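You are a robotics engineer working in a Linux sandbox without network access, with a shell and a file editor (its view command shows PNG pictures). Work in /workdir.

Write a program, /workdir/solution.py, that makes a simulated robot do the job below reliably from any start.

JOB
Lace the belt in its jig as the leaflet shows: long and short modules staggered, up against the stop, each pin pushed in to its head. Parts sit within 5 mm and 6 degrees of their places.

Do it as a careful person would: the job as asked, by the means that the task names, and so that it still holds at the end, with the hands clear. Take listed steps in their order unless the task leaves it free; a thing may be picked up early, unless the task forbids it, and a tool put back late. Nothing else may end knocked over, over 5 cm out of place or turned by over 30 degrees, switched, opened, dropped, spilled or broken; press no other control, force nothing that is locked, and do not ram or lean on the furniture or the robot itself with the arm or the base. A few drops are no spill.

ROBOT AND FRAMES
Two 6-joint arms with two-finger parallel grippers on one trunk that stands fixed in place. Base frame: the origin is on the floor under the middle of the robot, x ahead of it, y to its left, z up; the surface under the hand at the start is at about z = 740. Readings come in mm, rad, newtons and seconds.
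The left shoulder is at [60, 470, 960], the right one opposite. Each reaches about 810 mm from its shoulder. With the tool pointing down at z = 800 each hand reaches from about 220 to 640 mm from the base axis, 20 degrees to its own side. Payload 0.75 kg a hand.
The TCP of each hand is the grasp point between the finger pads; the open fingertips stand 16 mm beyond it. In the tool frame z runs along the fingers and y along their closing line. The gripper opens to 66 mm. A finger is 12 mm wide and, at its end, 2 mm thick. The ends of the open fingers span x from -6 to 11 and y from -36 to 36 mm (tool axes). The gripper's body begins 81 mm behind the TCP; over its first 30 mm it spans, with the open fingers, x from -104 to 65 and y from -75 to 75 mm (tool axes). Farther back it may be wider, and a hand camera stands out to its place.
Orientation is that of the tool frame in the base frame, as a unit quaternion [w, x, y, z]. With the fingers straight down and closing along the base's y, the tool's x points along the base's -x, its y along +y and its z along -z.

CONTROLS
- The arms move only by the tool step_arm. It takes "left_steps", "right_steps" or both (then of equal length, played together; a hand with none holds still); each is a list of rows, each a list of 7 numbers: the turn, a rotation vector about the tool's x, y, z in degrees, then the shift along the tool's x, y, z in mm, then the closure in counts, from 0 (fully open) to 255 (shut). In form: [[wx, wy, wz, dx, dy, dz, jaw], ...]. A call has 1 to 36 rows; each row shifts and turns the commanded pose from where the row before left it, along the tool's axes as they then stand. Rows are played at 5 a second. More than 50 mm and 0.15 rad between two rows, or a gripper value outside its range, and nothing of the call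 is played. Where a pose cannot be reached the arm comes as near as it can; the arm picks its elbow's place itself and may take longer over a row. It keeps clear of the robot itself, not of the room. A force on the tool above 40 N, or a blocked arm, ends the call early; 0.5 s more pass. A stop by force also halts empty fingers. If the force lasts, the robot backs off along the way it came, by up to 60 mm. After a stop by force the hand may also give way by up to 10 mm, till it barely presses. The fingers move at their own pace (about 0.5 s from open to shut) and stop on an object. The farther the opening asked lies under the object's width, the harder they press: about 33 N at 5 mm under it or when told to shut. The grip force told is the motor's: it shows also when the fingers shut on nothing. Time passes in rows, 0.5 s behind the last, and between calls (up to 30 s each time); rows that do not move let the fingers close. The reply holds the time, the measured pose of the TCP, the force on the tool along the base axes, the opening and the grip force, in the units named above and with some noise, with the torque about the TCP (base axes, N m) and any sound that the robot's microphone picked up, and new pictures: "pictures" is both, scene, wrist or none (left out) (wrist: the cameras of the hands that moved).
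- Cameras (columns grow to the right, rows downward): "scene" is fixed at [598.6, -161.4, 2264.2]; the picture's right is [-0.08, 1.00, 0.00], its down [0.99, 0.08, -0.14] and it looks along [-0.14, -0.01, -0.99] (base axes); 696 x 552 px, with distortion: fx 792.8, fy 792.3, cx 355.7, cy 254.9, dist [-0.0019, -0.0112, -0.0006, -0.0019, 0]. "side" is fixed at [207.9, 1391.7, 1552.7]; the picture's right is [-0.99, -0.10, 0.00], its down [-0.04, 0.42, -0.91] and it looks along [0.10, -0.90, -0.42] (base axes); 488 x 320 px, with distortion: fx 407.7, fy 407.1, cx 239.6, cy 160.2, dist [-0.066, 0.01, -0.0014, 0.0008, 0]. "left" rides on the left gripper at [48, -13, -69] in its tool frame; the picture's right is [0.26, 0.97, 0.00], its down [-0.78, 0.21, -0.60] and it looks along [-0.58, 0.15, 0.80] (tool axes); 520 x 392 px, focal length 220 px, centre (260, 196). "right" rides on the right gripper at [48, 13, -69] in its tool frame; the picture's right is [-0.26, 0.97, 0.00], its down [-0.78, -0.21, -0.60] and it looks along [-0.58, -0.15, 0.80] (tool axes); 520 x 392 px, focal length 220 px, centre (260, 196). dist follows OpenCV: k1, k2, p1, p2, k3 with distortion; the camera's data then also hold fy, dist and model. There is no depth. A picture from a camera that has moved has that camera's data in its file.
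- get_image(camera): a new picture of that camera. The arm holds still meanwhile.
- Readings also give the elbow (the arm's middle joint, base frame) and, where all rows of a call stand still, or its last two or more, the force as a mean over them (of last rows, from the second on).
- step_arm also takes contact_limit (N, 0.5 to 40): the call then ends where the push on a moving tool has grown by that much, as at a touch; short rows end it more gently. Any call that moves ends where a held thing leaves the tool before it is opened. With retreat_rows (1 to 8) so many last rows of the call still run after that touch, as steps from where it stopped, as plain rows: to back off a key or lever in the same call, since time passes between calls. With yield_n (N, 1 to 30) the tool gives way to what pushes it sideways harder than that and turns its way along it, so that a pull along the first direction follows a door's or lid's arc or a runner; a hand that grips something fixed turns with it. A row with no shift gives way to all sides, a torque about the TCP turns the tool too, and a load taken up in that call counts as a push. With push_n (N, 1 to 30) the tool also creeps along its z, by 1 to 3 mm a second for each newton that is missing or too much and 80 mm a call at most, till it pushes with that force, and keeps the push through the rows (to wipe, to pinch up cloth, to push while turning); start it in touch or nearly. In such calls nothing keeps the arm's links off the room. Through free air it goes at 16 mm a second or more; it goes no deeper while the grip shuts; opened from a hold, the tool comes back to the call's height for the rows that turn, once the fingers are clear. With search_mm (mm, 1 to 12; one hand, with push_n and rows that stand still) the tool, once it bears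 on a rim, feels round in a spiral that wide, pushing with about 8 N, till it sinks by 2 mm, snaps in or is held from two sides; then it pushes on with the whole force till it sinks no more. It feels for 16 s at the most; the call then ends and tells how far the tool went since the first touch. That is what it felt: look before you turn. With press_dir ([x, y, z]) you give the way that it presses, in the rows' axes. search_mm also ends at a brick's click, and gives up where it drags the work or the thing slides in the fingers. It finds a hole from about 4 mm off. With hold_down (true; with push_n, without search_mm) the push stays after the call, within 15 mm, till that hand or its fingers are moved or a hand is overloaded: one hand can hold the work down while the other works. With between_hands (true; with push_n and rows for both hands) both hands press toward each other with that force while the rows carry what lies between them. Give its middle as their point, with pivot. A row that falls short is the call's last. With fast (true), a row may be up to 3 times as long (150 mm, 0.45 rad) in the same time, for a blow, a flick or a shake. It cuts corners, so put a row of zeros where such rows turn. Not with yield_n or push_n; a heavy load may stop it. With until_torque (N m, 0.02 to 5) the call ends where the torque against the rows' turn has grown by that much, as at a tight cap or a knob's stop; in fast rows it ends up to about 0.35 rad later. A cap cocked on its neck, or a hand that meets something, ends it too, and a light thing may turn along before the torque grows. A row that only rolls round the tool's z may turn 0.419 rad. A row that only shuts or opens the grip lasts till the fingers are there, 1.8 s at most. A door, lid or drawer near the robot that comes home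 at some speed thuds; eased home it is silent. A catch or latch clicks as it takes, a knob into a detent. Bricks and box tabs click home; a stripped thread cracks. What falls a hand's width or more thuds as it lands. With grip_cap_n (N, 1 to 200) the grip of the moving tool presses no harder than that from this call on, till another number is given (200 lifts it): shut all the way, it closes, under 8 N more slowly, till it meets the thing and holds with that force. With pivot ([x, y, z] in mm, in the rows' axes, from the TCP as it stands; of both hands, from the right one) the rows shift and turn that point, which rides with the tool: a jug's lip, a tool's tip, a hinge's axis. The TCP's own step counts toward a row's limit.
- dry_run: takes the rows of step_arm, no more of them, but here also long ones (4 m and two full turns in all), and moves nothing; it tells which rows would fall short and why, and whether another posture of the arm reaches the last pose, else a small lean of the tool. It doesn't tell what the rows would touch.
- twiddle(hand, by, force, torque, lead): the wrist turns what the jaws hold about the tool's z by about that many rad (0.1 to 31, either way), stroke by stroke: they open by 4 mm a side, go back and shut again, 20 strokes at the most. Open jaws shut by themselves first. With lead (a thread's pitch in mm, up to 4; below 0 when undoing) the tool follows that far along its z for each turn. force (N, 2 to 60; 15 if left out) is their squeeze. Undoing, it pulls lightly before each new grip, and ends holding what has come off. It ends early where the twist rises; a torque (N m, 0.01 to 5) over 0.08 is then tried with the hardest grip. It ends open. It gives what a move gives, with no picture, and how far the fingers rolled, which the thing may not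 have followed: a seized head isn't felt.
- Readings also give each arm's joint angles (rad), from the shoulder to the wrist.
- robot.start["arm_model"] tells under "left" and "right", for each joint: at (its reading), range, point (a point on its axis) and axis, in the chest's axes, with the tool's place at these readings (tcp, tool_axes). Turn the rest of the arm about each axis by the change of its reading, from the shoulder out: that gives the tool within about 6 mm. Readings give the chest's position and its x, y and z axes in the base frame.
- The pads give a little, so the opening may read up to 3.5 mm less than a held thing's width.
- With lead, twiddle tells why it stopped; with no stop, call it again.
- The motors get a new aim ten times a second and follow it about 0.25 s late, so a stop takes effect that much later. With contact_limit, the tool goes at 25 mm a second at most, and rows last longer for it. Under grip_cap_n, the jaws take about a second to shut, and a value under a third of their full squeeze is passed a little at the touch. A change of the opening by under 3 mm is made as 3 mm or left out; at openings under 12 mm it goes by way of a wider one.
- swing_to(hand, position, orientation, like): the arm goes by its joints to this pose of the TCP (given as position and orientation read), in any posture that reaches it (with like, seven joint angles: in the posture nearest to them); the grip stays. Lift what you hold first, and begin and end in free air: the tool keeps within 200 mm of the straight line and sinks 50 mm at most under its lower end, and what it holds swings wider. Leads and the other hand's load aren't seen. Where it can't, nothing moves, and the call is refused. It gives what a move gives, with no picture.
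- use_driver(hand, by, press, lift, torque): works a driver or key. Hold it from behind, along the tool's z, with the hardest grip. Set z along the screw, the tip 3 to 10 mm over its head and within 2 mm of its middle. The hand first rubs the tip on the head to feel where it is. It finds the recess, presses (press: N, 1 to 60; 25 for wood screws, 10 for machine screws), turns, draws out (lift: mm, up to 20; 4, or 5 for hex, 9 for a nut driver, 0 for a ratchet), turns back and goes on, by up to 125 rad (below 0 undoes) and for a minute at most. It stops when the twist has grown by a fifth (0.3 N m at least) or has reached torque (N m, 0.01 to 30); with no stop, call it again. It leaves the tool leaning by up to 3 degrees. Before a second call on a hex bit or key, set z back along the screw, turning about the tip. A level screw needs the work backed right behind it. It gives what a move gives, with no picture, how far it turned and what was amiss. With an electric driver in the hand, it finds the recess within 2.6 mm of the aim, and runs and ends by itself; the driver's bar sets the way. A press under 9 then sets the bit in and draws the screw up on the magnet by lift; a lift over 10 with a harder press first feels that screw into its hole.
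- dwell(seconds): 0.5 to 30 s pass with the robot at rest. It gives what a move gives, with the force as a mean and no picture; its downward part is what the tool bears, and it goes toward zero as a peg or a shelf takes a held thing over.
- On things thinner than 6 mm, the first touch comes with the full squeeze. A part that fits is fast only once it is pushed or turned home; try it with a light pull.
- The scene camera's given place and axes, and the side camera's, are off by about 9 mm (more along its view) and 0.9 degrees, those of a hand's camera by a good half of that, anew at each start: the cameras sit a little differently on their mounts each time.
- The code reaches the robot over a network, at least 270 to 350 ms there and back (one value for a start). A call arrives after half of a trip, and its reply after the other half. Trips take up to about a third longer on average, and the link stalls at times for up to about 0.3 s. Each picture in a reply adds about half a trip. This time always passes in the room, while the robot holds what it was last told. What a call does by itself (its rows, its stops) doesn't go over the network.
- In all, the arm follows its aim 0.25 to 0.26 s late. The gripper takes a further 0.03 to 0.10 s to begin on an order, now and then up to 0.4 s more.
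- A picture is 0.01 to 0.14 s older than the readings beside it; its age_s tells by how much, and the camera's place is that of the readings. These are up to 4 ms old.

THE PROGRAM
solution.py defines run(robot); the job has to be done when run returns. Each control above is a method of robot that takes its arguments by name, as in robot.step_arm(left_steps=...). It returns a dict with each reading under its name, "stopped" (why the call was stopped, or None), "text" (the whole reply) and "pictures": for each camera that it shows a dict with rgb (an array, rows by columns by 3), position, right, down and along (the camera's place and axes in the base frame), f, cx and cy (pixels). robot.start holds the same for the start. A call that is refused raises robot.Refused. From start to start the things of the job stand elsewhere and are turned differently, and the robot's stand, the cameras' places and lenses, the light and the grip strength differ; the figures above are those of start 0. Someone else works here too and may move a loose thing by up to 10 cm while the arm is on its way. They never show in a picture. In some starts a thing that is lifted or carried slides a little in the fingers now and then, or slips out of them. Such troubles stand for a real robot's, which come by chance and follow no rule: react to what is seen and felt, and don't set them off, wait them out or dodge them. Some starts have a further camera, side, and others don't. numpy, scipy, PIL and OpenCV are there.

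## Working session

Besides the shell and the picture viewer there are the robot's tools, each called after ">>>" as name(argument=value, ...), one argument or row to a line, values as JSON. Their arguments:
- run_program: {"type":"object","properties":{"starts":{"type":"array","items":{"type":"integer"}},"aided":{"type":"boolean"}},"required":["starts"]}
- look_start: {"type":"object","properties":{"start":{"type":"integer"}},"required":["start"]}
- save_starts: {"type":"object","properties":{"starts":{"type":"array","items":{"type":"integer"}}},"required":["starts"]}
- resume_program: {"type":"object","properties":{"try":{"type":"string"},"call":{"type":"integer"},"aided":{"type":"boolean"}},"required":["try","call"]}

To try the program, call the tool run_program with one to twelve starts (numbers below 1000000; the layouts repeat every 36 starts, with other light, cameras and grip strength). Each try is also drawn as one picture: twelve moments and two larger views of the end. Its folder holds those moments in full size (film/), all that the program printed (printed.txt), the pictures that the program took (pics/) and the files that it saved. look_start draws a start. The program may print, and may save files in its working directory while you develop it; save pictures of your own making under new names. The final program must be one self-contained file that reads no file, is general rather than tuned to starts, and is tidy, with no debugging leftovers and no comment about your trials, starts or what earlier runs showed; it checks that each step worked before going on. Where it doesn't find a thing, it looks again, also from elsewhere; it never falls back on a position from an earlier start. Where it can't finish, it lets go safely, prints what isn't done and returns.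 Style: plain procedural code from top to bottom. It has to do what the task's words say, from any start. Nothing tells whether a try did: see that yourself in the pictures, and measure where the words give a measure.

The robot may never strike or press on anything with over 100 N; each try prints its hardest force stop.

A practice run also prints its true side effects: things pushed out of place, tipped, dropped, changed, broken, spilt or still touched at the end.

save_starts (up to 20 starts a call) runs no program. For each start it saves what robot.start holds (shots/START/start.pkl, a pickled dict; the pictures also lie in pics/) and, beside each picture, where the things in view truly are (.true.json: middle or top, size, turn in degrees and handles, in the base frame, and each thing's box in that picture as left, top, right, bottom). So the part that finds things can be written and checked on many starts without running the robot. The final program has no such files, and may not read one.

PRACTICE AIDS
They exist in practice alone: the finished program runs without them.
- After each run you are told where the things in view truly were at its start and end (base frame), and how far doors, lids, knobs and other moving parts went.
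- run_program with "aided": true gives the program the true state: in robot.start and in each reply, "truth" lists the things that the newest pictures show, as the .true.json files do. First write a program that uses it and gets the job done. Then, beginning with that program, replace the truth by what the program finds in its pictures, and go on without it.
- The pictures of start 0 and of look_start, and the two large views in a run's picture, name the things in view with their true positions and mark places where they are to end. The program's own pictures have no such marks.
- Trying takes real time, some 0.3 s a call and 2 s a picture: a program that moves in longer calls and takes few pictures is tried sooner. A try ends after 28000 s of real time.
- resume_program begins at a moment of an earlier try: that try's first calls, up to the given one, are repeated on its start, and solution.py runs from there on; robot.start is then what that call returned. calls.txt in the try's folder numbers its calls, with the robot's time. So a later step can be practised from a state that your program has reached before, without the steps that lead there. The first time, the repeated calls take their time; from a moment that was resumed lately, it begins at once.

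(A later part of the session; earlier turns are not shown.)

```bash
cd /workdir && cat src/70_handle.py
```

```text
# ---------------------------------------------------------------- picking up and setting down

def pinch(tilt, tip):
    """The tool facing along y and leaning back by tilt, with the middle of its fingers' ends at tip."""
    facing = pose(rotation=[[0, 1, 0], [1, 0, 0], [0, 0, -1]])
    return shift(*tip) @ turn("x", tilt) @ facing @ shift(-(TIP_BACK + TIP_FRONT) / 2, 0, -TIP_Z)


def heel(tilt):
    """How far the rear corners of the leaning fingers' ends lie under their middles."""
    return (TIP_FRONT - TIP_BACK) / 2 * np.sin(np.radians(tilt))


def skewed(grip, degrees):
    tip = shift(*apply(grip, (0, 0, TIP_Z)))
    return tip @ turn("z", degrees) @ inv(tip) @ grip


def knuckle_grip(kind, cell, tilt):
    """The tool, in a module's frame, with its fingers in the gaps beside one rear knuckle."""
    return pinch(tilt, (knuckle_x(kind, cell), -HINGE - 0.5, 3.0 + heel(tilt)))


def across_grip(x, y, tilt):
    """The tool, in a module's frame, facing along the hinges with its fingers to either side of the module."""
    return shift(x, y) @ turn("z", -90) @ pinch(tilt, (0, 3.0 * (tilt > 15), 2.0 + heel(tilt)))


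def pin_grip(tilt, depth=5.5):
    return shift(x=PIN_REACH - PIN_HALF) @ turn("z", 90) @ pinch(tilt, (0, 0, -depth))


def opening_for(kind, grip):
    return FULL_OPENING if kind in CELLS and abs(grip[1, 1]) > 0.7 else PINCH_OPENING


def can_work_at(w, hand, tool, margin, points=np.zeros((0, 3)), opening=PINCH_OPENING):
    """Whether the hand can sink to this pose from above, clear of robot, table, leaflet and the points."""
    joints = joints_for(w, hand, tool, margin)
    return (joints is not None and joints_for(w, hand, shift(z=70) @ tool, margin) is not None
            and room_to_body(w.arm[hand], joints) > 100 * margin + 2
            and apply(tool, [corner for box in GRIPPER for corner in product(*box.T)])[:, 2].min() > TABLE + 5
            and not near_leaflet(w, tool, 4.0) and not touches(tool, points, 4.0)
            and not any(fingers_touch(shift(z=z) @ tool, opening, points) for z in (0, 5, 10)))


def holding(w, hand):
    arm = w.arm[hand]
    return arm.held is not None and arm.opening > (6.5 if w.kind[arm.held] in CELLS else 2.0)


def check_load(w, hand):
    """Make sure by feel and by sight that the load is still there, and learn how it sits in the fingers."""
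    if not holding(w, hand) or w.arm[hand].held not in look(w, hand).seen:
        raise Trouble(f"the {hand} hand has lost its load")


def locate(w, hand, name):
    """Measure a loose thing with a hand camera, or forget it if that does not show it; returns the view."""
    view = look(w, hand, name)
    if name not in view.seen:
        del w.kind[name]
        raise Trouble(f"{name} is not where it was")
    return view


def draw_out(w, hand):
    """If the hand holds a pin whose point sticks in the belt, draw it back along itself."""
    name = w.arm[hand].held
    if w.kind[name] == "pin":
        x, y, z = apply(inv(where(w, "jig")) @ where(w, name), (-PIN_HALF, 0, 0))
        if 0 < x < BELT_WIDTH + 3 and -PITCH * len(w.laid) / 2 < y < 0 < z < THICK:
            move(w, hand, [where(w, name) @ shift(x=BELT_WIDTH + 10 - x) @ inv(w.value[name])], 6.0, touching=True)


def approach(w, hand, name, half, grip, heights):
    """Come down over a loose thing, looking at it from each height; returns its frame, turned by half."""
    planned = where(w, name) @ turn("z", half)
    loosen(w, name, amounts(1.5, 1.5, 0, 0, 0, 1.0))
    for height in heights:
        if height == heights[0]:
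            travel(w, hand, shift(z=height) @ planned @ grip, TABLE + 90)
            take_command(w, hand)
        else:
            move(w, hand, [planned @ shift(z=height) @ grip], 15.0)
        locate(w, hand, name)
        change, planned = inv(planned), where(w, name) @ turn("z", half)
        if np.abs(to_twist(change @ planned) / amounts(12, 12, 9, 8, 8, 8)).max() > 1:
            raise Trouble(f"{name} lies otherwise than expected")
    return planned


def take(w, hand, name, half, grip, heights=(70, 35, 17)):
    """Pinch a loose thing, whose frame is first turned by half (0 or 180 degrees), and lift it."""
    kind, tip, tolerance = w.kind[name], shift(z=TIP_Z), amounts(1.6, 1.3, 1.6, 1.5, 2, 1.5)
    w.missed[name] += 1
    set_opening(w, hand, opening_for(kind, grip))
    planned = approach(w, hand, name, half, grip, heights)
    settle(w, hand, tip, planned @ shift(z=heights[-1]) @ grip @ tip, tolerance, 4)
    move(w, hand, [planned @ grip], 8.0)
    if settle(w, hand, tip, planned @ grip @ tip, tolerance, 3) > 2:
        locate(w, hand, name)
        planned = where(w, name) @ turn("z", half)
        if settle(w, hand, tip, planned @ grip @ tip, amounts(3, 2.5, 5, 3, 4, 3), 2) > 1:
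            raise Trouble(f"the fingers do not get down beside {name}")
    set_opening(w, hand, 0.0)
    skew = wrap(heading(grip @ turn("z", 90)), 90)
    between_pads = from_twist(to_twist(inv(where(w, hand)) @ planned @ grip) * (1, 0, 1, 0, 1, 0))
    in_hand = between_pads @ inv(skewed(grip, -skew))
    put(w, name, in_hand, np.zeros(6), hand)
    doubt = amounts(0.8, 0.7, 0.8, 1.5, 1.0, 1.5)
    if kind == "pin":
        wobble = 0.05 if apply(grip, (0, 0, TIP_Z))[2] < -5 else 0.4
        doubt = amounts(0.7, wobble, 0.7, wobble, 0.6, wobble)
    loosen(w, name, doubt * (1 + abs(skew) / 7), inv(in_hand) @ tip)
    w.arm[hand].held = name
    if holding(w, hand):
        draw_out(w, hand)
        move(w, hand, [shift(z=z) @ where(w, hand) for z in (12, CARRY_HEIGHT)], 12.0)
    check_load(w, hand)
    w.missed[name] = 0


def release(w, hand, level):
    """Open the fingers on a module that rests at this level, lift them off it and look at it."""
    arm = w.arm[hand]
    name, place, arm.held = arm.held, where(w, arm.held), None
    put(w, name, lying(*place[:2, 3], level, heading(place)), amounts(1.0, 1.0, 0.1, 0.1, 0.1, 1.5))
    set_opening(w, hand, min(arm.opening + 9, FULL_OPENING))
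    move(w, hand, [shift(z=z) @ where(w, hand) for z in (16, 40)], 10.0)
    locate(w, hand, name)


def let_go(w, hand):
    """Set down what a hand still holds and lift the hand clear; a module is then looked for under it."""
    arm = w.arm[hand]
    if holding(w, hand):
        draw_out(w, hand)
        kind = w.kind[arm.held]
        level = ground(upper_sides(w), where(w, arm.held), half_size(kind)) + 2 + HEAD_RADIUS * (kind == "pin")
        rise(w, hand, min(level - lowest(w, hand, arm.joints), 0.0), 10.0)
    if arm.held:
        name, place, arm.held = arm.held, where(w, arm.held), None
        level = TABLE + JIG_HEIGHT * over_plate(w, place)
        put(w, name, lying(*place[:2, 3], level, heading(place)), amounts(2, 2, 0.1, 0.1, 0.1, 2))
        if w.kind[name] == "pin":
            del w.kind[name]
    if arm.jaw == 255:
        set_opening(w, hand, min(arm.opening + 9, FULL_OPENING))
    if where(w, hand)[2, 3] < TABLE + 80:
        rise(w, hand, TABLE + 90 - where(w, hand)[2, 3])


def free_spots(w, name, next_grip):
    """Clear places on the table where the right hand can take a module with next_grip, nearest first."""
    start, others, spots = where(w, name), upper_sides(w, name), []
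    room = np.add(half_size(w.kind[name]), (12, 18))
    for x, y, angle in product(range(240, 561, 20), range(-200, 221, 20), range(-180, 0, 30)):
        halves = lying(x, y, TABLE, angle), lying(x, y, TABLE, angle + 180)
        if (not over_plate(w, halves[0], 90) and ground(others, halves[0], room) == TABLE
                and any(can_work_at(w, "right", spot @ next_grip, 0.2) for spot in halves)):
            spots += halves
    return sorted(spots, key=lambda spot: norm((spot - start)[:3, 3]) + abs(heading(inv(start) @ spot)) / 2)


def grips_on(kind):
    """All ways to pinch a module, each with a measure of how awkward it is."""
    end, aside, grips = -half_size(kind)[0], (BODY - HINGE - RADIUS) / 2, []
    spans = [(0, 0, 0), (0, 0, 13), (-CELL, 0, 0), (-CELL, 0, -13), *product((end + 3, end), (aside,), (0, -12, 12))]
    for tilt in (0, 10, 20, 28, 35, 41):
        grips += [(abs(tilt - 10) / 20 + abs(knuckle_x(kind, cell)) / 20 + abs(skew) / 10,
                   skewed(knuckle_grip(kind, cell, tilt), skew))
                  for cell, skew in product(range(0, CELLS[kind], 2), (0, -10, 10, -20, 20))]
        grips += [(abs(tilt - 10) / 20 + 0.7 - x / 20 + abs(skew) / 10, skewed(across_grip(x, y, tilt), skew))
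                  for x, y, skew in spans]
    return grips


def bring_near(w, name, next_grip):
    """Move a module to where the right hand can take it; False if no hand can get at it."""
    kind, place, points, ways = w.kind[name], where(w, name), upper_sides(w), []
    chance = np.random.default_rng(w.missed[name])
    for hand, half, (cost, grip) in product(HANDS, (0, 180), grips_on(kind)):
        tool = place @ turn("z", half) @ grip
        joints = joints_for(w, hand, tool, 0.02)
        if joints is not None:
            strain = max(0.8 - joints[2], 0.5 - joints[4], abs(joints[5]) - 2.7, 0) + 4 * max(joints[1] - 1.1, 0)
            variety = 0.5 * w.missed[name] * chance.random()
            ways.append((cost + 6 * strain + 3 * near_leaflet(w, tool, 15.0) + variety, hand, half, grip))
    spots = free_spots(w, name, next_grip)
    for _, hand, half, grip in sorted(ways, key=lambda way: way[0]):
        if can_work_at(w, hand, place @ turn("z", half) @ grip, 0.02, points, opening_for(kind, grip)):
            spot = next((spot for spot in spots if can_work_at(w, hand, spot @ turn("z", half) @ grip, 0.1)), None)
            if spot is not None:
                break
    else:
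        return False
    park(w, "left" if hand == "right" else "right", 0)
    take(w, hand, name, half, grip)
    spot = spot @ turn("z", half)
    travel(w, hand, shift(z=22) @ spot @ inv(w.value[name]), where(w, hand)[2, 3])
    check_load(w, hand)
    move(w, hand, [shift(z=0.5) @ spot @ inv(w.value[name])], 8.0, touching=True)
    release(w, hand, TABLE)
    return True
```

```bash
cd /workdir && cat src/80_job.py
```

```text
# ---------------------------------------------------------------- getting the parts

def views_of_bench(w):
    """The scene camera's view with the arms aside in two ways, then the hands' views as they pass over the bench."""
    for left, right in ((40, 90), (80, 60)):
        park(w, "left", left)
        park(w, "right", right)
        yield snapshot(w, "scene")
    for hand, lanes in (("right", (-250, -70, 90, -450, -700)), ("left", (90, 270))):
        set_opening(w, hand, PINCH_OPENING)
        for y, x in product(lanes, (330, 490)):
            azimuth = np.degrees(np.arctan2(y - w.arm[hand].shoulder[1], x))
            tool = lying(x, y, TABLE + 170, azimuth + 90) @ pinch(0, (0, 0, 0))
            if can_work_at(w, hand, tool, 0.02):
                travel(w, hand, tool, TABLE + 170)
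                yield snapshot(w, hand)
        park(w, hand, 40)


def search(w, kinds):
    """Look over the bench until the jig and all loose things of these kinds are found."""
    for name in [name for kind in kinds for name in loose(w, kind)]:
        del w.kind[name], w.missed[name]
    for view in views_of_bench(w):
        if view.camera == "scene camera":
            scene = view
        if "jig" in w.kind:
            measure(w, view, "jig", 80.0)
        elif not find_jig(w, view):
            continue
        find_leaflet(w, scene)
        for kind in kinds:
            find_loose(w, view, kind)
        if not any(missing(w, kind) for kind in kinds):
            break
    w.unfound.update({kind: missing(w, kind) for kind in kinds})


def supply(w, kind):
    """The loose things of one kind, searched for anew if one has gone astray or none is known."""
    if missing(w, kind) > w.unfound[kind] or not loose(w, kind):
        search(w, [kind])
    return loose(w, kind)


def wake(w):
    """Learn from the fingers where the hand cameras sit, and take over the arms where they stand."""
    for hand in HANDS:
        measure(w, new_view(w, hand, w.robot.start["pictures"][hand]), hand + " fingers", 80.0)
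        take_command(w, hand)


def get_bearings(w):
    """Find everything, then learn where the hand cameras sit and how far the right arm's readings are off."""
    search(w, ("long", "short", "pin"))
    if "jig" not in w.kind:
        raise Trouble("the jig was not found")
    stations = [(80, -150, 140, 180), (60, -170, 100, 90), (70, -130, 70, 20), (70, -190, 70, 40), (90, -200, 120, 130)]
    value, cov, agreeing = dict(w.value), w.cov.copy(), 0
    for enough, station in product((3, 2), stations):
        tool = where(w, "jig") @ lying(*station) @ pinch(10, (0, 0, 0))
        if agreeing < enough and can_work_at(w, "right", tool, 0.05):
            travel(w, "right", tool, TABLE + 150)
            view, agreeing = look(w, "right"), agreeing + 1
            if "jig" not in view.seen or view.quality["jig"] < SURE_FIT:
                w.value, w.cov, agreeing = dict(value), cov.copy(), 0
    if agreeing < 2:
        raise Trouble("the right hand's views of the jig do not agree")
    for hand in HANDS:
        set_opening(w, hand, PINCH_OPENING)
        measure(w, snapshot(w, hand), hand + " fingers", 80.0)


def fetch_module(w, kind, grip):
    """Get a module of this kind into the right hand, first of all one that lies in the jig; returns its name."""
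    names = supply(w, kind)
    names = [name for name in names if over_plate(w, where(w, name), 30)] or names
    for _ in range(4):
        names.sort(key=lambda name: (w.missed[name] // 2, norm(where(w, name)[:2, 3] - w.arm["right"].shoulder[:2])))
        points = upper_sides(w)
        for name in names:
            tools = {half: where(w, name) @ turn("z", half) @ grip for half in (0, 180)}
            halves = [half for half in tools if can_work_at(w, "right", tools[half], 0.06, points)]
            if halves and w.missed[name] < 3:
                park(w, "left", 40)
                take(w, "right", name, max(halves, key=lambda half: joints_for(w, "right", tools[half])[4]), grip)
                return name
        if not any(bring_near(w, name, grip) for name in names):
            break
    w.unfound[kind] = -1
    raise Trouble(f"no {kind} module was found within reach")


def size_up(w, name):
    """Look at a loose pin from both sides, for its height, its slope and the end that has the head."""
    set_opening(w, "right", FULL_OPENING)
    loosen(w, name, amounts(2, 2, 1, 0, 0.5, 1.0))
    widths = np.zeros(2)
    for aside, half in product((-35, 35), (0, 180)):
        place = lying(*where(w, name)[:3, 3], heading(where(w, name)))
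        tool = place @ shift(0, aside, 65) @ turn("z", half) @ pin_grip(30)
        if abs(wrap(heading(inv(where(w, "jig")) @ place) + half)) <= 90 and can_work_at(w, "right", tool, 0.02):
            travel(w, "right", tool, TABLE + 90)
            view = locate(w, "right", name)
            widths = np.maximum(widths, [end_width(w, view, name, end) for end in (-1, 1)])
    if widths[0] > max(widths[1], 8.3) or widths[0] < 4 < widths[1] < 7.7:
        put(w, name, where(w, name) @ turn("z", 180), amounts(3, 2, 2, 0, 1, 1))


def fetch_pin(w, hinge):
    """Get a pin into the right hand, first the one that lies most in the way of this hinge; returns its name."""
    names, beside = supply(w, "pin"), inv(mouth(w, hinge) @ shift(x=150))
    names.sort(key=lambda name: (w.missed[name] // 2, norm(apply(beside @ where(w, name), (-60, 0, 0)) * (0.2, 1, 0))))
    for name in names:
        size_up(w, name)
        points, at = upper_sides(w, name), where(w, name) @ shift(x=PIN_REACH - PIN_HALF)
        room = at[2, 3] - ground(points, at, (10, 12))
        for tilt in (30, 20, 10) if room > 9 else (20, 10, 30):
            grip = pin_grip(tilt, np.clip(room - heel(tilt), 1.0, 5.5))
            if can_work_at(w, "right", where(w, name) @ grip, 0.05, points[points[:, 2] > at[2, 3] - room + 1]):
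                take(w, "right", name, 0, grip, (35, 17))
                return name
    w.unfound["pin"] = -1
    raise Trouble("no pin was found within reach")


# ---------------------------------------------------------------- laying the rows

def slot(row, side):
    """Kind and place in the jig of the left (0) or right (1) module of a row, counted from the stop."""
    kind = ("long", "short")[(row + side) % 2]
    half = CELLS[kind] * CELL / 2
    return kind, shift(BELT_WIDTH - half if side else half, -HINGE - RADIUS - PITCH * row)


def displacement(w, name, row, side):
    """A module's pose as seen from its place in the belt."""
    return inv(where(w, "jig") @ slot(row, side)[1]) @ where(w, name)


def aim(w, row, side):
    """Where a module fits best between the rail and the modules that lie there already."""
    kind, place = slot(row, side)
    first = int(place[0, 3] / CELL - CELLS[kind] / 2)
    lows = [displacement(w, w.laid[row, 0], row, 0)[0, 3] - 1 if side else -1.2]
    highs, depths = [], [0.0] * (row == 0)
    for before in (0, 1) if row else ():
        other, other_place = slot(row - 1, before)
        for cell in range(0, CELLS[other], 2):
            tip = np.array([knuckle_x(other, cell), -HINGE - RADIUS, 0])
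            x, y, _ = apply(displacement(w, w.laid[row - 1, before], row - 1, before), tip) - tip
            number = int((other_place[0, 3] + tip[0]) / CELL) - first
            if 0 <= number < CELLS[kind]:
                lows.append(x - 1)
                depths.append(y)
            if 0 < number <= CELLS[kind]:
                highs.append(x + 1)
    x = (max(lows) + min(highs)) / 2 if row else max(lows) + 1.1
    return where(w, "jig") @ place @ shift(x, np.mean(depths))


def grip_for(w, row, side):
    """A grip with which the right arm works well at this place in the belt."""
    kind, place = slot(row, side)
    for margin, cell, tilt in product((0.08, 0.02), range(CELLS[kind] // 2, -side, -2), (10, 14, 6, 18, 2, 24, 30)):
        tools = [where(w, "jig") @ place @ shift(*at) @ knuckle_grip(kind, cell, tilt)
                 for at in ((0, 3, 0), (5, -40, 0), (6, -50, 30))]
        if all(joints_for(w, "right", tool, margin) is not None for tool in tools):
            return knuckle_grip(kind, cell, tilt)
    raise Trouble("the right arm cannot work in the jig")


def jostle(w, row):
    """Allow for the modules of a row and of the one before having been pushed a little."""
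    for (other_row, _), name in w.laid.items():
        if row - 1 <= other_row <= row:
            loosen(w, name, amounts(0.6, 0.6, 0, 0, 0, 0.6))


def slide_in(w, name, row, side):
    """Slide the held module into its place, drawing back whenever its knuckles meet those of the row before."""
    front, tolerance = shift(y=HINGE + RADIUS, z=RADIUS), amounts(0.45, 1.3, 1.2, 2.0, 1.0, 0.9)
    before = -17.5 if row else -5.0

    def tool_at(x, y, z):
        return aim(w, row, side) @ shift(x, y, z) @ inv(w.value[name])

    def depth():
        return (inv(aim(w, row, side) @ front) @ where(w, name) @ front)[1, 3]

    x, y, _ = (inv(aim(w, row, side)) @ where(w, name))[:3, 3]
    beside_rail = -slot(row, side)[1][0, 3] - 70
    if y > -30 and x < beside_rail + 40 and joints_for(w, "right", tool_at(beside_rail, -60, 30)) is not None:
        travel(w, "right", tool_at(beside_rail, -60, 30), where(w, "right")[2, 3])
    travel(w, "right", tool_at(6, -48, CARRY_HEIGHT - JIG_HEIGHT), where(w, "right")[2, 3])
    check_load(w, "right")
    move(w, "right", [tool_at(5, -32, 9), tool_at(2.5, before - 5, 3)], 10.0)
    check_load(w, "right")
    for _ in range(8):
        if row:
            settle(w, "right", w.value[name] @ front, aim(w, row, side) @ shift(0, before, 1.5) @ front, tolerance)
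            move(w, "right", [tool_at(0, before + 8, 1.5)], 3.0, touching=True)
            if depth() < -12:
                jostle(w, row)
                check_load(w, "right")
        for beyond in (2.0, 3.5, 5.0) if depth() > -12.3 else ():
            move(w, "right", [tool_at(0, beyond, 1.0)], 3.0, touching=True)
            jostle(w, row)
            check_load(w, "right")
            if depth() > -0.5:
                return move(w, "right", [tool_at(0, 0.3, 0.3)], 3.0, touching=True)
            if depth() < -6:
                break
        move(w, "right", [tool_at(0, before - 1, 1.5)], 6.0, touching=True)
    raise Trouble(f"{name} does not slide into its place")


def seating(w, row, side):
    """The twist by which a laid module lies off the place where it fits."""
    return to_twist(inv(aim(w, row, side)) @ where(w, w.laid[row, side]))


def astray(w, row, side):
    return np.abs(seating(w, row, side) / amounts(2.5, 6, 3, 3, 3, 5)).max() > 1


def gap(w, row, side):
    """How far the worse end of a laid module stands back from where it fits."""
    off = seating(w, row, side)
    return abs(off[5]) * half_size(slot(row, side)[0])[0] - off[1]


def lay_module(w, row, side):
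    """See to it that a module lies at this place in the belt and that its row is pushed up."""
    if (row, side) in w.laid and astray(w, row, side):
        del w.laid[row, side]
    if (row, side) not in w.laid:
        name = fetch_module(w, slot(row, side)[0], grip_for(w, row, side))
        slide_in(w, name, row, side)
        jostle(w, row)
        release(w, "right", TABLE + JIG_HEIGHT)
        w.laid[row, side] = name
    for laid_side in range(side + 1):
        if not astray(w, row, laid_side) and gap(w, row, laid_side) > 1.2:
            tamp(w, row, laid_side)
    if astray(w, row, side):
        raise Trouble(f"{w.laid[row, side]} did not stay in its place")


def tamp(w, row, side):
    """Push a laid module toward the stop with the open fingers in its rear gaps."""
    name, grip = w.laid[row, side], shift(z=1) @ grip_for(w, row, side)
    set_opening(w, "right", PINCH_OPENING)
    travel(w, "right", where(w, name) @ shift(0, -16, 22) @ grip, TABLE + 80)
    look(w, "right")
    behind = where(w, name) @ shift(y=-15) @ grip
    move(w, "right", [behind], 8.0)
    settle(w, "right", np.eye(4), behind, amounts(2, 1.5, 1.5, 2, 2, 2), 3)
    room = max(-seating(w, row, side)[1], 0) + max(-displacement(w, w.laid[0, side], 0, side)[1, 3], 0)
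    move(w, "right", [where(w, name) @ shift(y=6.5 + room) @ grip], 4.0, touching=True)
    move(w, "right", [shift(z=z) @ behind for z in (0, 40)], 10.0, touching=True)
    jostle(w, row)
    look(w, "right")


# ---------------------------------------------------------------- the pins

def mouth(w, hinge):
    """The open end of a hinge's bore, with x pointing out of the belt."""
    first, second = (apply(inv(where(w, "jig")) @ where(w, w.laid[row, 1]),
                           (CELLS[slot(row, 1)[0]] * CELL / 2 - 0.5, y, RADIUS))
                     for row, y in ((hinge + 1, HINGE), (hinge, -HINGE)))
    return where(w, "jig") @ shift(first[0], 0.7 * first[1] + 0.3 * second[1], RADIUS)


def thread(w, name, hinge):
    """Put the point of the held pin through the first knuckles, with its head a little high at first."""
    point, tolerance = shift(x=-PIN_HALF), amounts(1.5, 0.5, 0.6, 30, 1.0, 0.8)

    def pin_at(depth, z=0.0):
        return mouth(w, hinge) @ shift(-depth, 0, z) @ turn("y", -np.interp(depth, (10, 40), (1.4, 0.5))) @ inv(point)

    def tool_at(*at):
        return pin_at(*at) @ inv(w.value[name])

    def miss(*at):
        return to_twist(inv(pin_at(*at) @ point) @ where(w, name) @ point)

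    travel(w, "right", tool_at(-14, 22), where(w, "right")[2, 3])
    check_load(w, "right")
    move(w, "right", [tool_at(-16, 3), tool_at(-9)], 8.0)
    check_load(w, "right")
    for z in (0, -1.3, 1.3, -2.6, 2.6):
        for _ in range(3):
            settle(w, "right", w.value[name] @ point, pin_at(-3.5, z) @ point, tolerance)
            check_load(w, "right")
            if np.abs(miss(-3.5, z) / tolerance).max() < 1.3:
                break
        inward = -mouth(w, hinge)[:3, 0]
        if push_along(w, [tool_at(depth, z) for depth in (7, 17)], inward, 4.5):
            jostle(w, hinge + 1)
            look(w, "right")
            room = (inv(mouth(w, hinge)) @ where(w, "right") @ shift(z=TIP_Z))[0, 3] - 10
            if (miss(17)[0] < 4.5 and gap(w, hinge + 1, 1) < 2.5
                    and push_along(w, [tool_at(17 + room * share) for share in (0.5, 1)], inward, 8.0)):
                w.threaded.add(hinge)
                del w.kind[name]
                w.parent[name] = w.arm["right"].held = None
                return set_opening(w, "right", 14.0)
        move(w, "right", [tool_at(depth) for depth in (0, -7)], 5.0, touching=True)
        jostle(w, hinge + 1)
        loosen(w, name, amounts(1.0, 0.1, 0.5, 0, 1.0, 0.2), shift(x=PIN_REACH - PIN_HALF))
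        check_load(w, "right")
        if gap(w, hinge + 1, 1) > 2.5:
            break
    raise Trouble(f"{name} does not enter its hinge")


def beside_hinge(w, hinge, out, z, tilt):
    """The tool facing the belt's open side, its fingertips out from the mouth of a hinge and z over the bore."""
    return mouth(w, hinge) @ shift(out, 0, z) @ turn("z", 90) @ pinch(tilt, (0, 0, 0))


def standing_out(w, hinge):
    """Look down on a hinge's mouth and measure how far a pin stands out of it, head included; 0 without a pin."""
    travel(w, "right", beside_hinge(w, hinge, 2, 22, 30), TABLE + JIG_HEIGHT + RADIUS + 36)
    set_opening(w, "right", 2 * PINCH_OPENING)
    jostle(w, hinge + 1)
    view = look(w, "right")
    x, y = np.mgrid[0:130:0.2, -20:20:0.5]
    grid = np.stack([x, y, np.full_like(x, HEAD_RADIUS)], -1)
    pixels = project(view.picture, apply(inv(where(w, view.camera)) @ mouth(w, hinge), grid)).astype(np.float32)
    red, _, blue = cv2.remap(balanced(view.picture["rgb"]), pixels, None, cv2.INTER_LINEAR).transpose(2, 0, 1)
    pin = (blue - red > 0.25 * (blue + red) + 4) & (np.abs(y) < 3.6 + 0.12 * x)
    along = np.r_[0.0, x[pin.sum(1) >= 5, 0]]
    return along[np.argmax(np.r_[np.diff(along) > 3, True])]


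def feed(w, hinge, out, most_lag):
    """Pinch a pin that stands out and carry it in, a little lifted, until the fingers are at the belt."""
    start, tip = min(out - 2, 68), shift(z=TIP_Z)
    set_opening(w, "right", PINCH_OPENING)
    move(w, "right", [beside_hinge(w, hinge, start, z, 10) for z in (12, -4)], 10.0)
    settle(w, "right", tip, beside_hinge(w, hinge, start, -4, 10) @ tip, amounts(2, 0.8, 1, 2, 3, 2), 3)
    set_opening(w, "right", 0.0)
    if w.arm["right"].opening < 2:
        w.threaded.discard(hinge)
        raise Trouble("the pin is not in its hinge")
    tools = [beside_hinge(w, hinge, x, -2.3, 10) for x in np.linspace(start, 9, int(start / 13) + 2)]
    push_along(w, tools, -mouth(w, hinge)[:3, 0], most_lag)
    drive(w, "right", [w.arm["right"].joints], touching=True)
    set_opening(w, "right", w.arm["right"].opening + 9)


def push_home(w, hinge, out, most_lag, beyond, z):
    """Push on the head with the shut fingers, their tips z over the bore, until it meets the belt."""
    front = 5.1
    start = beside_hinge(w, hinge, out + front + 6, z, 10)
    set_opening(w, "right", 0.0)
    move(w, "right", [shift(z=22) @ start, start], 12.0)
    settle(w, "right", shift(z=TIP_Z), start @ shift(z=TIP_Z), amounts(2.5, 0.8, 1.2, 2, 3, 2), 3)
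    steps = np.linspace(out + 3, HEAD_THICK - beyond, int(out / 13) + 2)[1:]
    push_along(w, [beside_hinge(w, hinge, x + front, z, 10) for x in steps], -mouth(w, hinge)[:3, 0], most_lag)
    back = shift(*7 * mouth(w, hinge)[:3, 0]) @ where(w, "right")
    move(w, "right", [back, shift(z=25) @ back], 10.0, touching=True)


def lace_pin(w, hinge):
    """See to it that a hinge has a pin and that the pin is in to its head."""
    w.laced.discard(hinge)
    out = standing_out(w, hinge) if hinge in w.threaded and (hinge + 1, 1) in w.laid else 0.0
    if out < 2:
        for side in (0, 1) if max(w.laid)[0] == hinge + 1 else ():
            lay_module(w, hinge + 1, side)
        thread(w, fetch_pin(w, hinge), hinge)
        out = standing_out(w, hinge)
    for setbacks in range(5):
        home = HEAD_THICK + 0.5 + 0.3 * setbacks
        while out > home:
            if out > (17 if setbacks % 2 else 75):
                feed(w, hinge, out, 9.0 + 3 * setbacks)
            else:
                push_home(w, hinge, out, 9.0 + 3 * setbacks, 1.5 + setbacks, (-3, -1, -6, 0, -8)[setbacks])
            before, out = out, standing_out(w, hinge)
            if out > before - 5:
                break
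        if 2 < out <= home:
            return w.laced.add(hinge)
        if out > 10:
            for side in (0, 1):
                tamp(w, max(w.laid)[0], side)
            out = standing_out(w, hinge)
    raise Trouble(f"pin {hinge + 1} is not in to its head")


# ---------------------------------------------------------------- the job

def close_up(w):
    """See to it that the first row is up against the stop."""
    for _ in range(3):
        for side in (0, 1):
            jostle(w, 0)
            travel(w, "right", shift(z=45) @ where(w, w.laid[0, side]) @ grip_for(w, 0, side), TABLE + 100)
            if w.laid[0, side] not in look(w, "right").seen:
                raise Trouble("the first row is not seen at the stop")
            if displacement(w, w.laid[0, side], 0, side)[1, 3] < -1.0:
                tamp(w, ROWS - 1, side)
                break
        else:
            return
    raise Trouble("the belt does not stay up against the stop")


def persist(w, step, *arguments):
    """Repeat a step until it goes through; after each mishap the hands let go and rise."""
    for remaining in range(ATTEMPTS, 0, -1):
        try:
            return step(w, *arguments)
        except (Trouble, w.robot.Refused) as trouble:
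            print(f"Mishap: {trouble}.")
            clear_hands(w)
            if remaining == 1:
                raise


def clear_hands(w):
    for hand, _ in product(HANDS, range(2)):
        try:
            let_go(w, hand)
        except (Trouble, w.robot.Refused) as trouble:
            print(f"Mishap: {trouble}.")


def run(robot):
    w = new_world(robot)
    steps = [("finding the parts", get_bearings)]
    for row in range(ROWS):
        steps += [(f"row {row + 1} {HANDS[side]} module", lay_module, row, side) for side in (0, 1)]
        steps += [(f"pin {row}", lace_pin, row - 1)] * (row > 0)
    steps += [(f"check of pin {hinge + 1}", lace_pin, hinge) for hinge in range(ROWS - 1)]
    steps += [("check at the stop", close_up)]
    try:
        wake(w)
        while steps:
            persist(w, *steps[0][1:])
            del steps[0]
        for hand in HANDS:
            persist(w, park, hand, 0)
    except (Trouble, robot.Refused):
        clear_hands(w)
    undone = ", ".join(step[0] for step in steps)
    print(f"Not done: {undone}." if steps else "The belt is laced and up against the stop.")
```

```bash
cd /workdir && cat src/20_find.py src/50_search.py
```

```text
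# ---------------------------------------------------------------- finding things in a picture

def stated_camera(picture):
    axes = np.array([picture["right"], picture["down"], picture["along"]]).T
    return pose(picture["position"], Rotation.from_matrix(axes).as_matrix())


def project(picture, points):
    """Pixels of points that are given in the camera's frame."""
    flat = points[..., :2] / np.maximum(points[..., 2:], 1.0)
    if picture.get("dist") is not None:
        k1, k2, p1, p2, k3 = picture["dist"]
        x, y = flat[..., 0], flat[..., 1]
        r2 = np.minimum(x * x + y * y, 2.0)
        gain = 1 + r2 * (k1 + r2 * (k2 + r2 * k3))
        flat = np.stack([x * gain + 2 * p1 * x * y + p2 * (r2 + 2 * x * x),
                         y * gain + 2 * p2 * x * y + p1 * (r2 + 2 * y * y)], -1)
    return flat * [picture["f"], picture.get("fy", picture["f"])] + [picture["cx"] - 0.5, picture["cy"] - 0.5]


def balanced(rgb):
    """The picture with exposure and colour cast taken out, by the wood of the table."""
    image = cv2.GaussianBlur(rgb.astype(np.float32), (0, 0), 0.7)
    pixels = image[::3, ::3].reshape(-1, 3)
    red, green, blue = pixels.T
    wood = pixels[(red > 1.1 * green) & (red < 1.7 * green) & (green > 1.06 * blue) & (red > 45)]
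    if len(wood) < 200:
        return image
    wood = wood[wood[:, 0] >= np.percentile(wood[:, 0], 35)]
    return image * (TABLE_COLOUR / np.median(wood, axis=0))


def contrast(image, channel):
    """A mix of colours in which such things are brighter than their surroundings."""
    return image @ np.array(COLOUR_MIX[channel], np.float32)


def is_ivory(red, green, blue):
    """Tells the colour of the long modules from the bluish grey of the short ones."""
    return green > 190 + 600 * (blue / max(red, 1) - 1)


def outline(kind):
    """Rectangles (x0, x1, y0, y1) that make up a thing from above, and the height of that outline."""
    if kind == "jig":
        return [(-FENCE_WIDTH, 0, -JIG_LENGTH, 0), (-FENCE_WIDTH, JIG_WIDTH, 0, FENCE_WIDTH)], FENCE_HEIGHT - 2
    if kind == "pin":
        return [(2 - PIN_HALF, PIN_HALF, -PIN_RADIUS, PIN_RADIUS),
                (PIN_HALF - HEAD_THICK, PIN_HALF, -HEAD_RADIUS, HEAD_RADIUS)], 0.0
    half = (CELLS[kind] * CELL - 1) / 2
    boxes = [(-half, half, -BODY, BODY)]
    for cell in range(CELLS[kind]):
        x, side = knuckle_x(kind, cell), 1 if cell % 2 else -1
        boxes.append((x - KNUCKLE / 2, x + KNUCKLE / 2, 0, side * (HINGE + RADIUS - 1)))
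    return boxes, THICK


def knuckle_x(kind, cell):
    """Middle of a knuckle; even cells point away from the stop, odd ones toward it."""
    return (cell + 0.5 - CELLS[kind] / 2) * CELL


def stencil(kind, degrees, grid):
    """The turned outline as an image (rows along x), centred on the thing's origin."""
    corners = [apply(turn("z", degrees), [(a, c, 0), (b, c, 0), (b, d, 0), (a, d, 0)])[:, 1::-1]
               for a, b, c, d in outline(kind)[0]]
    half = int((np.abs(corners).max() + 10) / grid)
    size = 2 * half + 1
    image = np.zeros((4 * size, 4 * size), np.uint8)
    for corner in corners:
        cv2.fillConvexPoly(image, np.round((corner / grid + half) * 4 + 1.5).astype(np.int32), 255)
    return cv2.resize(image, (size, size), interpolation=cv2.INTER_AREA).astype(np.float32) / 255


def detect(picture, camera, kind, level, region, hidden=None, grid=2.0):
    """Things of one kind that lie at a level within region (x0, x1, y0, y1): [(score, pose)], best first."""
    xs, ys = np.arange(region[0], region[1], grid), np.arange(region[2], region[3], grid)
    plane = np.stack([*np.meshgrid(xs, ys, indexing="ij"), np.full((len(xs), len(ys)), level + outline(kind)[1])], -1)
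    points = apply(inv(camera), plane)
    pixels = project(picture, points).astype(np.float32)
    view = cv2.remap(balanced(picture["rgb"]), pixels, None, cv2.INTER_LINEAR)
    clear = np.ones(picture["rgb"].shape[:2], np.float32) if hidden is None else (~hidden).astype(np.float32)
    clear = cv2.remap(clear, pixels, None, cv2.INTER_NEAREST) * (points[..., 2] > 20).astype(np.float32)
    value = contrast(view, {"jig": "fence", "pin": "pin"}.get(kind, "module"))
    low, high = {"jig": (10, 60), "pin": (15, 90), "long": (35, 130), "short": (30, 90)}[kind]
    value = np.clip((value - low) / (high - low), 0, 1) * clear
    angles = {"jig": np.arange(-135, -44, 1.5), "pin": np.arange(-180, 180, 2.5)}.get(kind, np.arange(-180, 0, 5.0))
    best, best_angle = np.zeros_like(value), np.zeros_like(value)
    for angle in angles:
        shape = stencil(kind, angle, grid)
        window = cv2.dilate((shape > 0.3).astype(np.float32), np.ones((int(14 / grid) | 1,) * 2, np.uint8))

        def total(image, weight):
            return cv2.filter2D(image, -1, weight, borderType=cv2.BORDER_CONSTANT)

        count, inside = total(clear, window) + 1e-3, total(clear, shape)
        plain, square = total(value, window), total(value * value, window)
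        spread = np.maximum(square - plain * plain / count, 0) + 0.006 * window.sum()
        model = np.maximum(total(clear, shape * shape) - inside * inside / count, 0) + 1.0
        score = (total(value, shape) - plain * inside / count) / np.sqrt(spread * model)
        score *= np.clip(inside / shape.sum(), 0, 1) ** 0.4
        best_angle[score > best] = angle
        best = np.maximum(best, score)
    found = []
    while best.max() > 0.5 and len(found) < 12:
        i, j = np.unravel_index(best.argmax(), best.shape)
        place, score = lying(xs[i], ys[j], level, best_angle[i, j]), best[i, j]
        near = np.abs(apply(inv(place), plane)[..., :2])
        best[(near < {"jig": (999, 999), "pin": (110, 12), "long": (80, 34), "short": (36, 34)}[kind]).all(-1)] = 0
        if kind in CELLS:
            body = (near < (CELLS[kind] * CELL / 2 - 5, 8)).all(-1) & (clear > 0)
            if not body.any() or is_ivory(*np.median(view[body], axis=0)) != (kind == "long"):
                continue
        found.append((float(score), place))
    return found


# ---------------------------------------------------------------- searching

def loose(w, kind):
    return [name for name in w.kind if w.kind[name] == kind and name not in w.laid.values() and not w.parent[name]]


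def missing(w, kind):
    """How many things of a kind are neither in the belt nor known to lie somewhere."""
    return (ROWS - 1 - len(w.laced) if kind == "pin" else ROWS) - list(w.kind.values()).count(kind)


def over_plate(w, place, margin=0.0):
    x, y = (inv(where(w, "jig")) @ place)[:2, 3]
    return -margin < x < JIG_WIDTH + margin and -JIG_LENGTH - margin < y < margin


def half_size(kind):
    return (PIN_HALF, HEAD_RADIUS) if kind == "pin" else (CELLS[kind] * CELL / 2, HINGE + RADIUS)


def upper_sides(w, but=None):
    """Points all over the upper sides of the jig and of the things that lie about."""
    points = []
    for name, kind in w.kind.items():
        if name != but and not w.parent[name]:
            top = {"jig": FENCE_HEIGHT, "pin": PIN_RADIUS}.get(kind, THICK)
            boxes = [(*box, top) for box in outline(kind)[0]] + [(0, JIG_WIDTH, -JIG_LENGTH, 0, 0)] * (kind == "jig")
            grids = [np.mgrid[x0:x1:(2 + (x1 - x0) // 3) * 1j, y0:y1:(2 + abs(y1 - y0) // 3) * 1j, z:z:1j]
                     for x0, x1, y0, y1, z in boxes]
            points.append(apply(where(w, name), np.hstack([grid.reshape(3, -1) for grid in grids]).T))
    return np.vstack(points)


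def ground(points, place, half):
    """Height of the highest of the points, or of the table, under a rectangle at this place."""
    under = (np.abs(apply(inv(lying(*place[:3, 3], heading(place))), points)[:, :2]) < half).all(1)
    return points[under, 2].max(initial=TABLE)


def resting(kind, place, points):
    """The pose in which a module at this place comes to rest on the table and on the points."""
    upright, (x, y) = lying(*place[:2, 3], 0, heading(place)), np.subtract(half_size(kind), (1, 4))
    props = apply(inv(upright), points)
    props = np.vstack([props[(np.abs(props[:, :2]) < (x, y)).all(1)], list(product((-x, x), (-y, y), (TABLE,)))])
    plane = linprog((0, 0, 1), -np.c_[props[:, :2], np.ones(len(props))], -props[:, 2], bounds=(None, None)).x
    pitch, roll = np.degrees(np.arctan(plane[:2]))
    return upright @ shift(z=plane[2]) @ turn("y", -pitch) @ turn("x", roll)


def along_ray(eye, place, level):
    """A sighting of a module moved along the line of sight to another level."""
    ray = eye - place[:3, 3] - (0, 0, THICK)
    return shift(*ray * (level - place[2, 3]) / ray[2]) @ place


def ways_to_lie(w, view, name, kind, place):
    """Poses, each with its spread, that a thing may have where it was sighted; the likeliest comes first."""
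    if kind == "pin":
        return [(place, amounts(900, 900, 9, 0, 4, 30)), (place, amounts(900, 900, 14, 0, 10, 30))]
    ways = [(place, amounts(900, 900, 0.05, 0.05, 0.05, 30))]
    if kind == "jig":
        return ways
    eye, points = where(w, view.camera)[:3, 3], upper_sides(w, name)
    for (x, y), level in product(((0, 0), (5, 0), (-5, 0), (0, 5), (0, -5)), TABLE + np.arange(0, 37, 6)):
        guess = resting(kind, along_ray(eye, place, level) @ shift(x, y), points)
        if abs(guess[2, 3] - level) < 5 and all(norm((guess - way)[2] / (0.1, 0.15, 1, 5)) > 1 for way, _ in ways):
            ways.append((guess, amounts(900, 900, 3, 7, 5, 30)))
    buried = ground(points, place, np.subtract(half_size(kind), (8, 16))) > place[2, 3] + 1
    return ways[1:] + ways[:1] if buried else ways


def taken(w, kind, place, but=None):
    """Whether a sighting falls on a thing of its kind that is known already, or on the belt."""
    for name, other in w.kind.items():
        offset = np.abs((inv(where(w, name)) @ place)[:2, 3])
        if name != but and (other == kind or kind in CELLS and name in w.laid.values()):
            if (offset < ((90, 9) if kind == "pin" else (half_size(other)[0], 22))).all():
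                return True
    return False


def sightings(w, view, kind, region, but=None):
    """Scores and rough poses of the things of one kind that a view shows, leaving out known ones."""
    camera, found = where(w, view.camera), []
    for height in (PIN_REST,) if kind == "pin" else (0,) if view.camera == "scene camera" else (0, 15, 30):
        for score, place in detect(view.picture, camera, kind, TABLE + height, region, view.hidden):
            if kind in CELLS:
                on_plate = along_ray(camera[:3, 3], place, TABLE + JIG_HEIGHT)
                place = on_plate if over_plate(w, on_plate) else along_ray(camera[:3, 3], place, TABLE)
            if not taken(w, kind, place, but):
                found.append((score, place))
    return sorted(found, key=lambda sighting: -sighting[0])


def anchor(w, view, name, kind, place, afresh=True):
    """Take a rough pose as a measurement, then fit the edges for each way in which the thing may lie there."""
    start = best = GOOD_FIT, w.value, w.cov, w.kind
    doubt = 2.0 if view.camera == "scene camera" else 4.0
    for guess, spread in ways_to_lie(w, view, name, kind, place):
        from_camera = inv(where(w, view.camera)) @ guess
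        ray = np.r_[inv(from_camera)[:3, 3], 0, 0, 0] / norm(from_camera[:3, 3])
        information = np.diag(np.r_[1, 1, 1, 0, 0, (doubt / np.radians(2.5)) ** 2]) - np.outer(ray, ray)
        sighting = SimpleNamespace(place=from_camera, information=information / doubt ** 2, pull=np.zeros(6))
        w.value, w.cov, w.kind = dict(w.value), w.cov.copy(), {**w.kind, name: kind}
        if afresh or guess is not place:
            put(w, name, guess, spread)
        update(w, view.camera, name, sighting, np.zeros((6, 6)))
        if measure(w, view, name, 40.0) and view.quality[name] >= best[0]:
            best = view.quality[name], w.value, w.cov, w.kind
        _, w.value, w.cov, w.kind = start
        if best[0] >= SURE_FIT:
            break
    view.quality[name], w.value, w.cov, w.kind = best
    return best is not start


def end_width(w, view, name, end):
    """How wide the picture shows a pin at its point (end = -1) or at its head (end = 1)."""
    grid = [[(end * (PIN_HALF - x), y, 0) for y in np.arange(-8, 8.1, 0.25)] for x in np.arange(-4, 12, 0.5)]
    pixels = project(view.picture, apply(relative(w, view.camera, name)[0], grid)).astype(np.float32)
    blue = cv2.remap(view.channels[CHANNELS.index("pin")], pixels, None, cv2.INTER_LINEAR)
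    return (blue > max(0.45 * blue.max(), 30)).sum(1).max() * 0.25


def spot(w, view, name):
    """Find a thing that a hand camera does not show where it was expected."""
    kind, guess, jac = w.kind[name], where(w, name), relative(w, view.camera, name)[1]
    x, y = guess[:2, 3]
    ranked = []
    for score, place in sightings(w, view, kind, (x - 210, x + 210, y - 210, y + 210), name):
        place = place @ turn("z", 180 * (abs(wrap(heading(place) - heading(guess))) > 90))
        ranked.append((norm(place[:2, 3] - (x, y)) + abs(wrap(heading(place) - heading(guess))) - 150 * score, place))
    camera_known = np.trace((jac @ w.cov @ jac.T)[:2, :2]) < 12 ** 2
    return any(anchor(w, view, name, kind, place, camera_known) for _, place in sorted(ranked, key=lambda r: r[0])[:3])


def find_jig(w, view):
    found = detect(view.picture, where(w, view.camera), "jig", TABLE + JIG_HEIGHT, BENCH, view.hidden)
    return any(score > 0.65 and anchor(w, view, "jig", "jig", place) for score, place in found[:1])


def find_loose(w, view, kind):
    """Enter the loose things of one kind that a view shows and that are not known yet."""
    camera = where(w, view.camera)
    x, y = camera[:2, 3]
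    region = BENCH if view.camera == "scene camera" else (x - 250, x + 250, y - 250, y + 250)
    for score, place in sightings(w, view, kind, region):
        moved = where(w, view.camera) @ inv(camera) @ place
        place = along_ray(where(w, view.camera)[:3, 3], lying(*moved[:3, 3], heading(moved)), place[2, 3])
        if score > 0.7 and missing(w, kind) > 0 and not taken(w, kind, place):
            name = next(name for name in (f"{kind} {number}" for number in range(1, 9)) if name not in w.kind)
            anchor(w, view, name, kind, place @ turn("z", 180 * (kind == "pin" and place[1, 0] > 0)))


def find_leaflet(w, view):
    """Points, in the jig's frame, on the leaflet, which stands beyond the stop and leans away from the robot."""
    corner = where(w, "jig")[:3, 3]
    xs, ys = corner[0] + np.arange(15, 240, 3.0), corner[1] + np.arange(-600, 450, 3.0)
    plane = np.stack([*np.meshgrid(xs, ys, indexing="ij"), np.full((len(xs), len(ys)), TABLE)], -1)
    pixels = project(view.picture, apply(inv(where(w, view.camera)), plane)).astype(np.float32)
    paper = (cv2.remap(view.channels[CHANNELS.index("module")], pixels, None, cv2.INTER_LINEAR) > 62).astype(np.uint8)
    paper = cv2.morphologyEx(paper, cv2.MORPH_CLOSE, np.ones((2, 2), np.uint8))
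    shapes = cv2.findContours(paper, cv2.RETR_EXTERNAL, cv2.CHAIN_APPROX_SIMPLE)[0]
    if not shapes:
        return
    paper = cv2.drawContours(np.zeros_like(paper), [max(shapes, key=cv2.contourArea)], -1, 1, -1)
    paper = cv2.morphologyEx(paper, cv2.MORPH_OPEN, cv2.getStructuringElement(cv2.MORPH_ELLIPSE, (13, 13)))
    columns = np.flatnonzero(paper.any(0))
    if len(columns) < 40:
        return
    front = np.c_[xs[paper.argmax(0)[columns]], ys[columns]]
    inner = front[len(front) // 4:-len(front) // 4]
    line = np.polyfit(inner[:, 1], inner[:, 0], 1)
    foot = front[np.abs(front[:, 0] - np.polyval(line, front[:, 1])) < 8, 1]
    lean = np.array([0.55, -0.55 * line[0], 1.0])
    points = [np.array([np.polyval(line, y), y, TABLE]) + height * lean
              for y in np.linspace(foot[0] - 8, foot[-1] + 8, 36) for height in range(0, 271, 10)]
    w.leaflet = apply(inv(where(w, "jig")), points)


def look(w, hand, sought=None):
    """Take a picture with a hand camera and measure all that it shows; search for the sought thing."""
    view, held = snapshot(w, hand), w.arm[hand].held
    if held:
        slides = [amounts(*slide) for slide in SLIDES["pin" if w.kind[held] == "pin" else "module"]]
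        follow(w, view, held, 20.0, slides, inv(w.value[held]) @ shift(z=TIP_Z - 4))
    saved = dict(w.value), w.cov.copy()
    if sought and not (measure(w, view, sought, 16.0) and view.quality[sought] >= SURE_FIT):
        w.value, w.cov = saved
        view.seen.discard(sought)
        measure_around(w, view, sought)
        if not spot(w, view, sought):
            measure(w, view, sought, 16.0)
    measure_around(w, view, sought)
    return view
```

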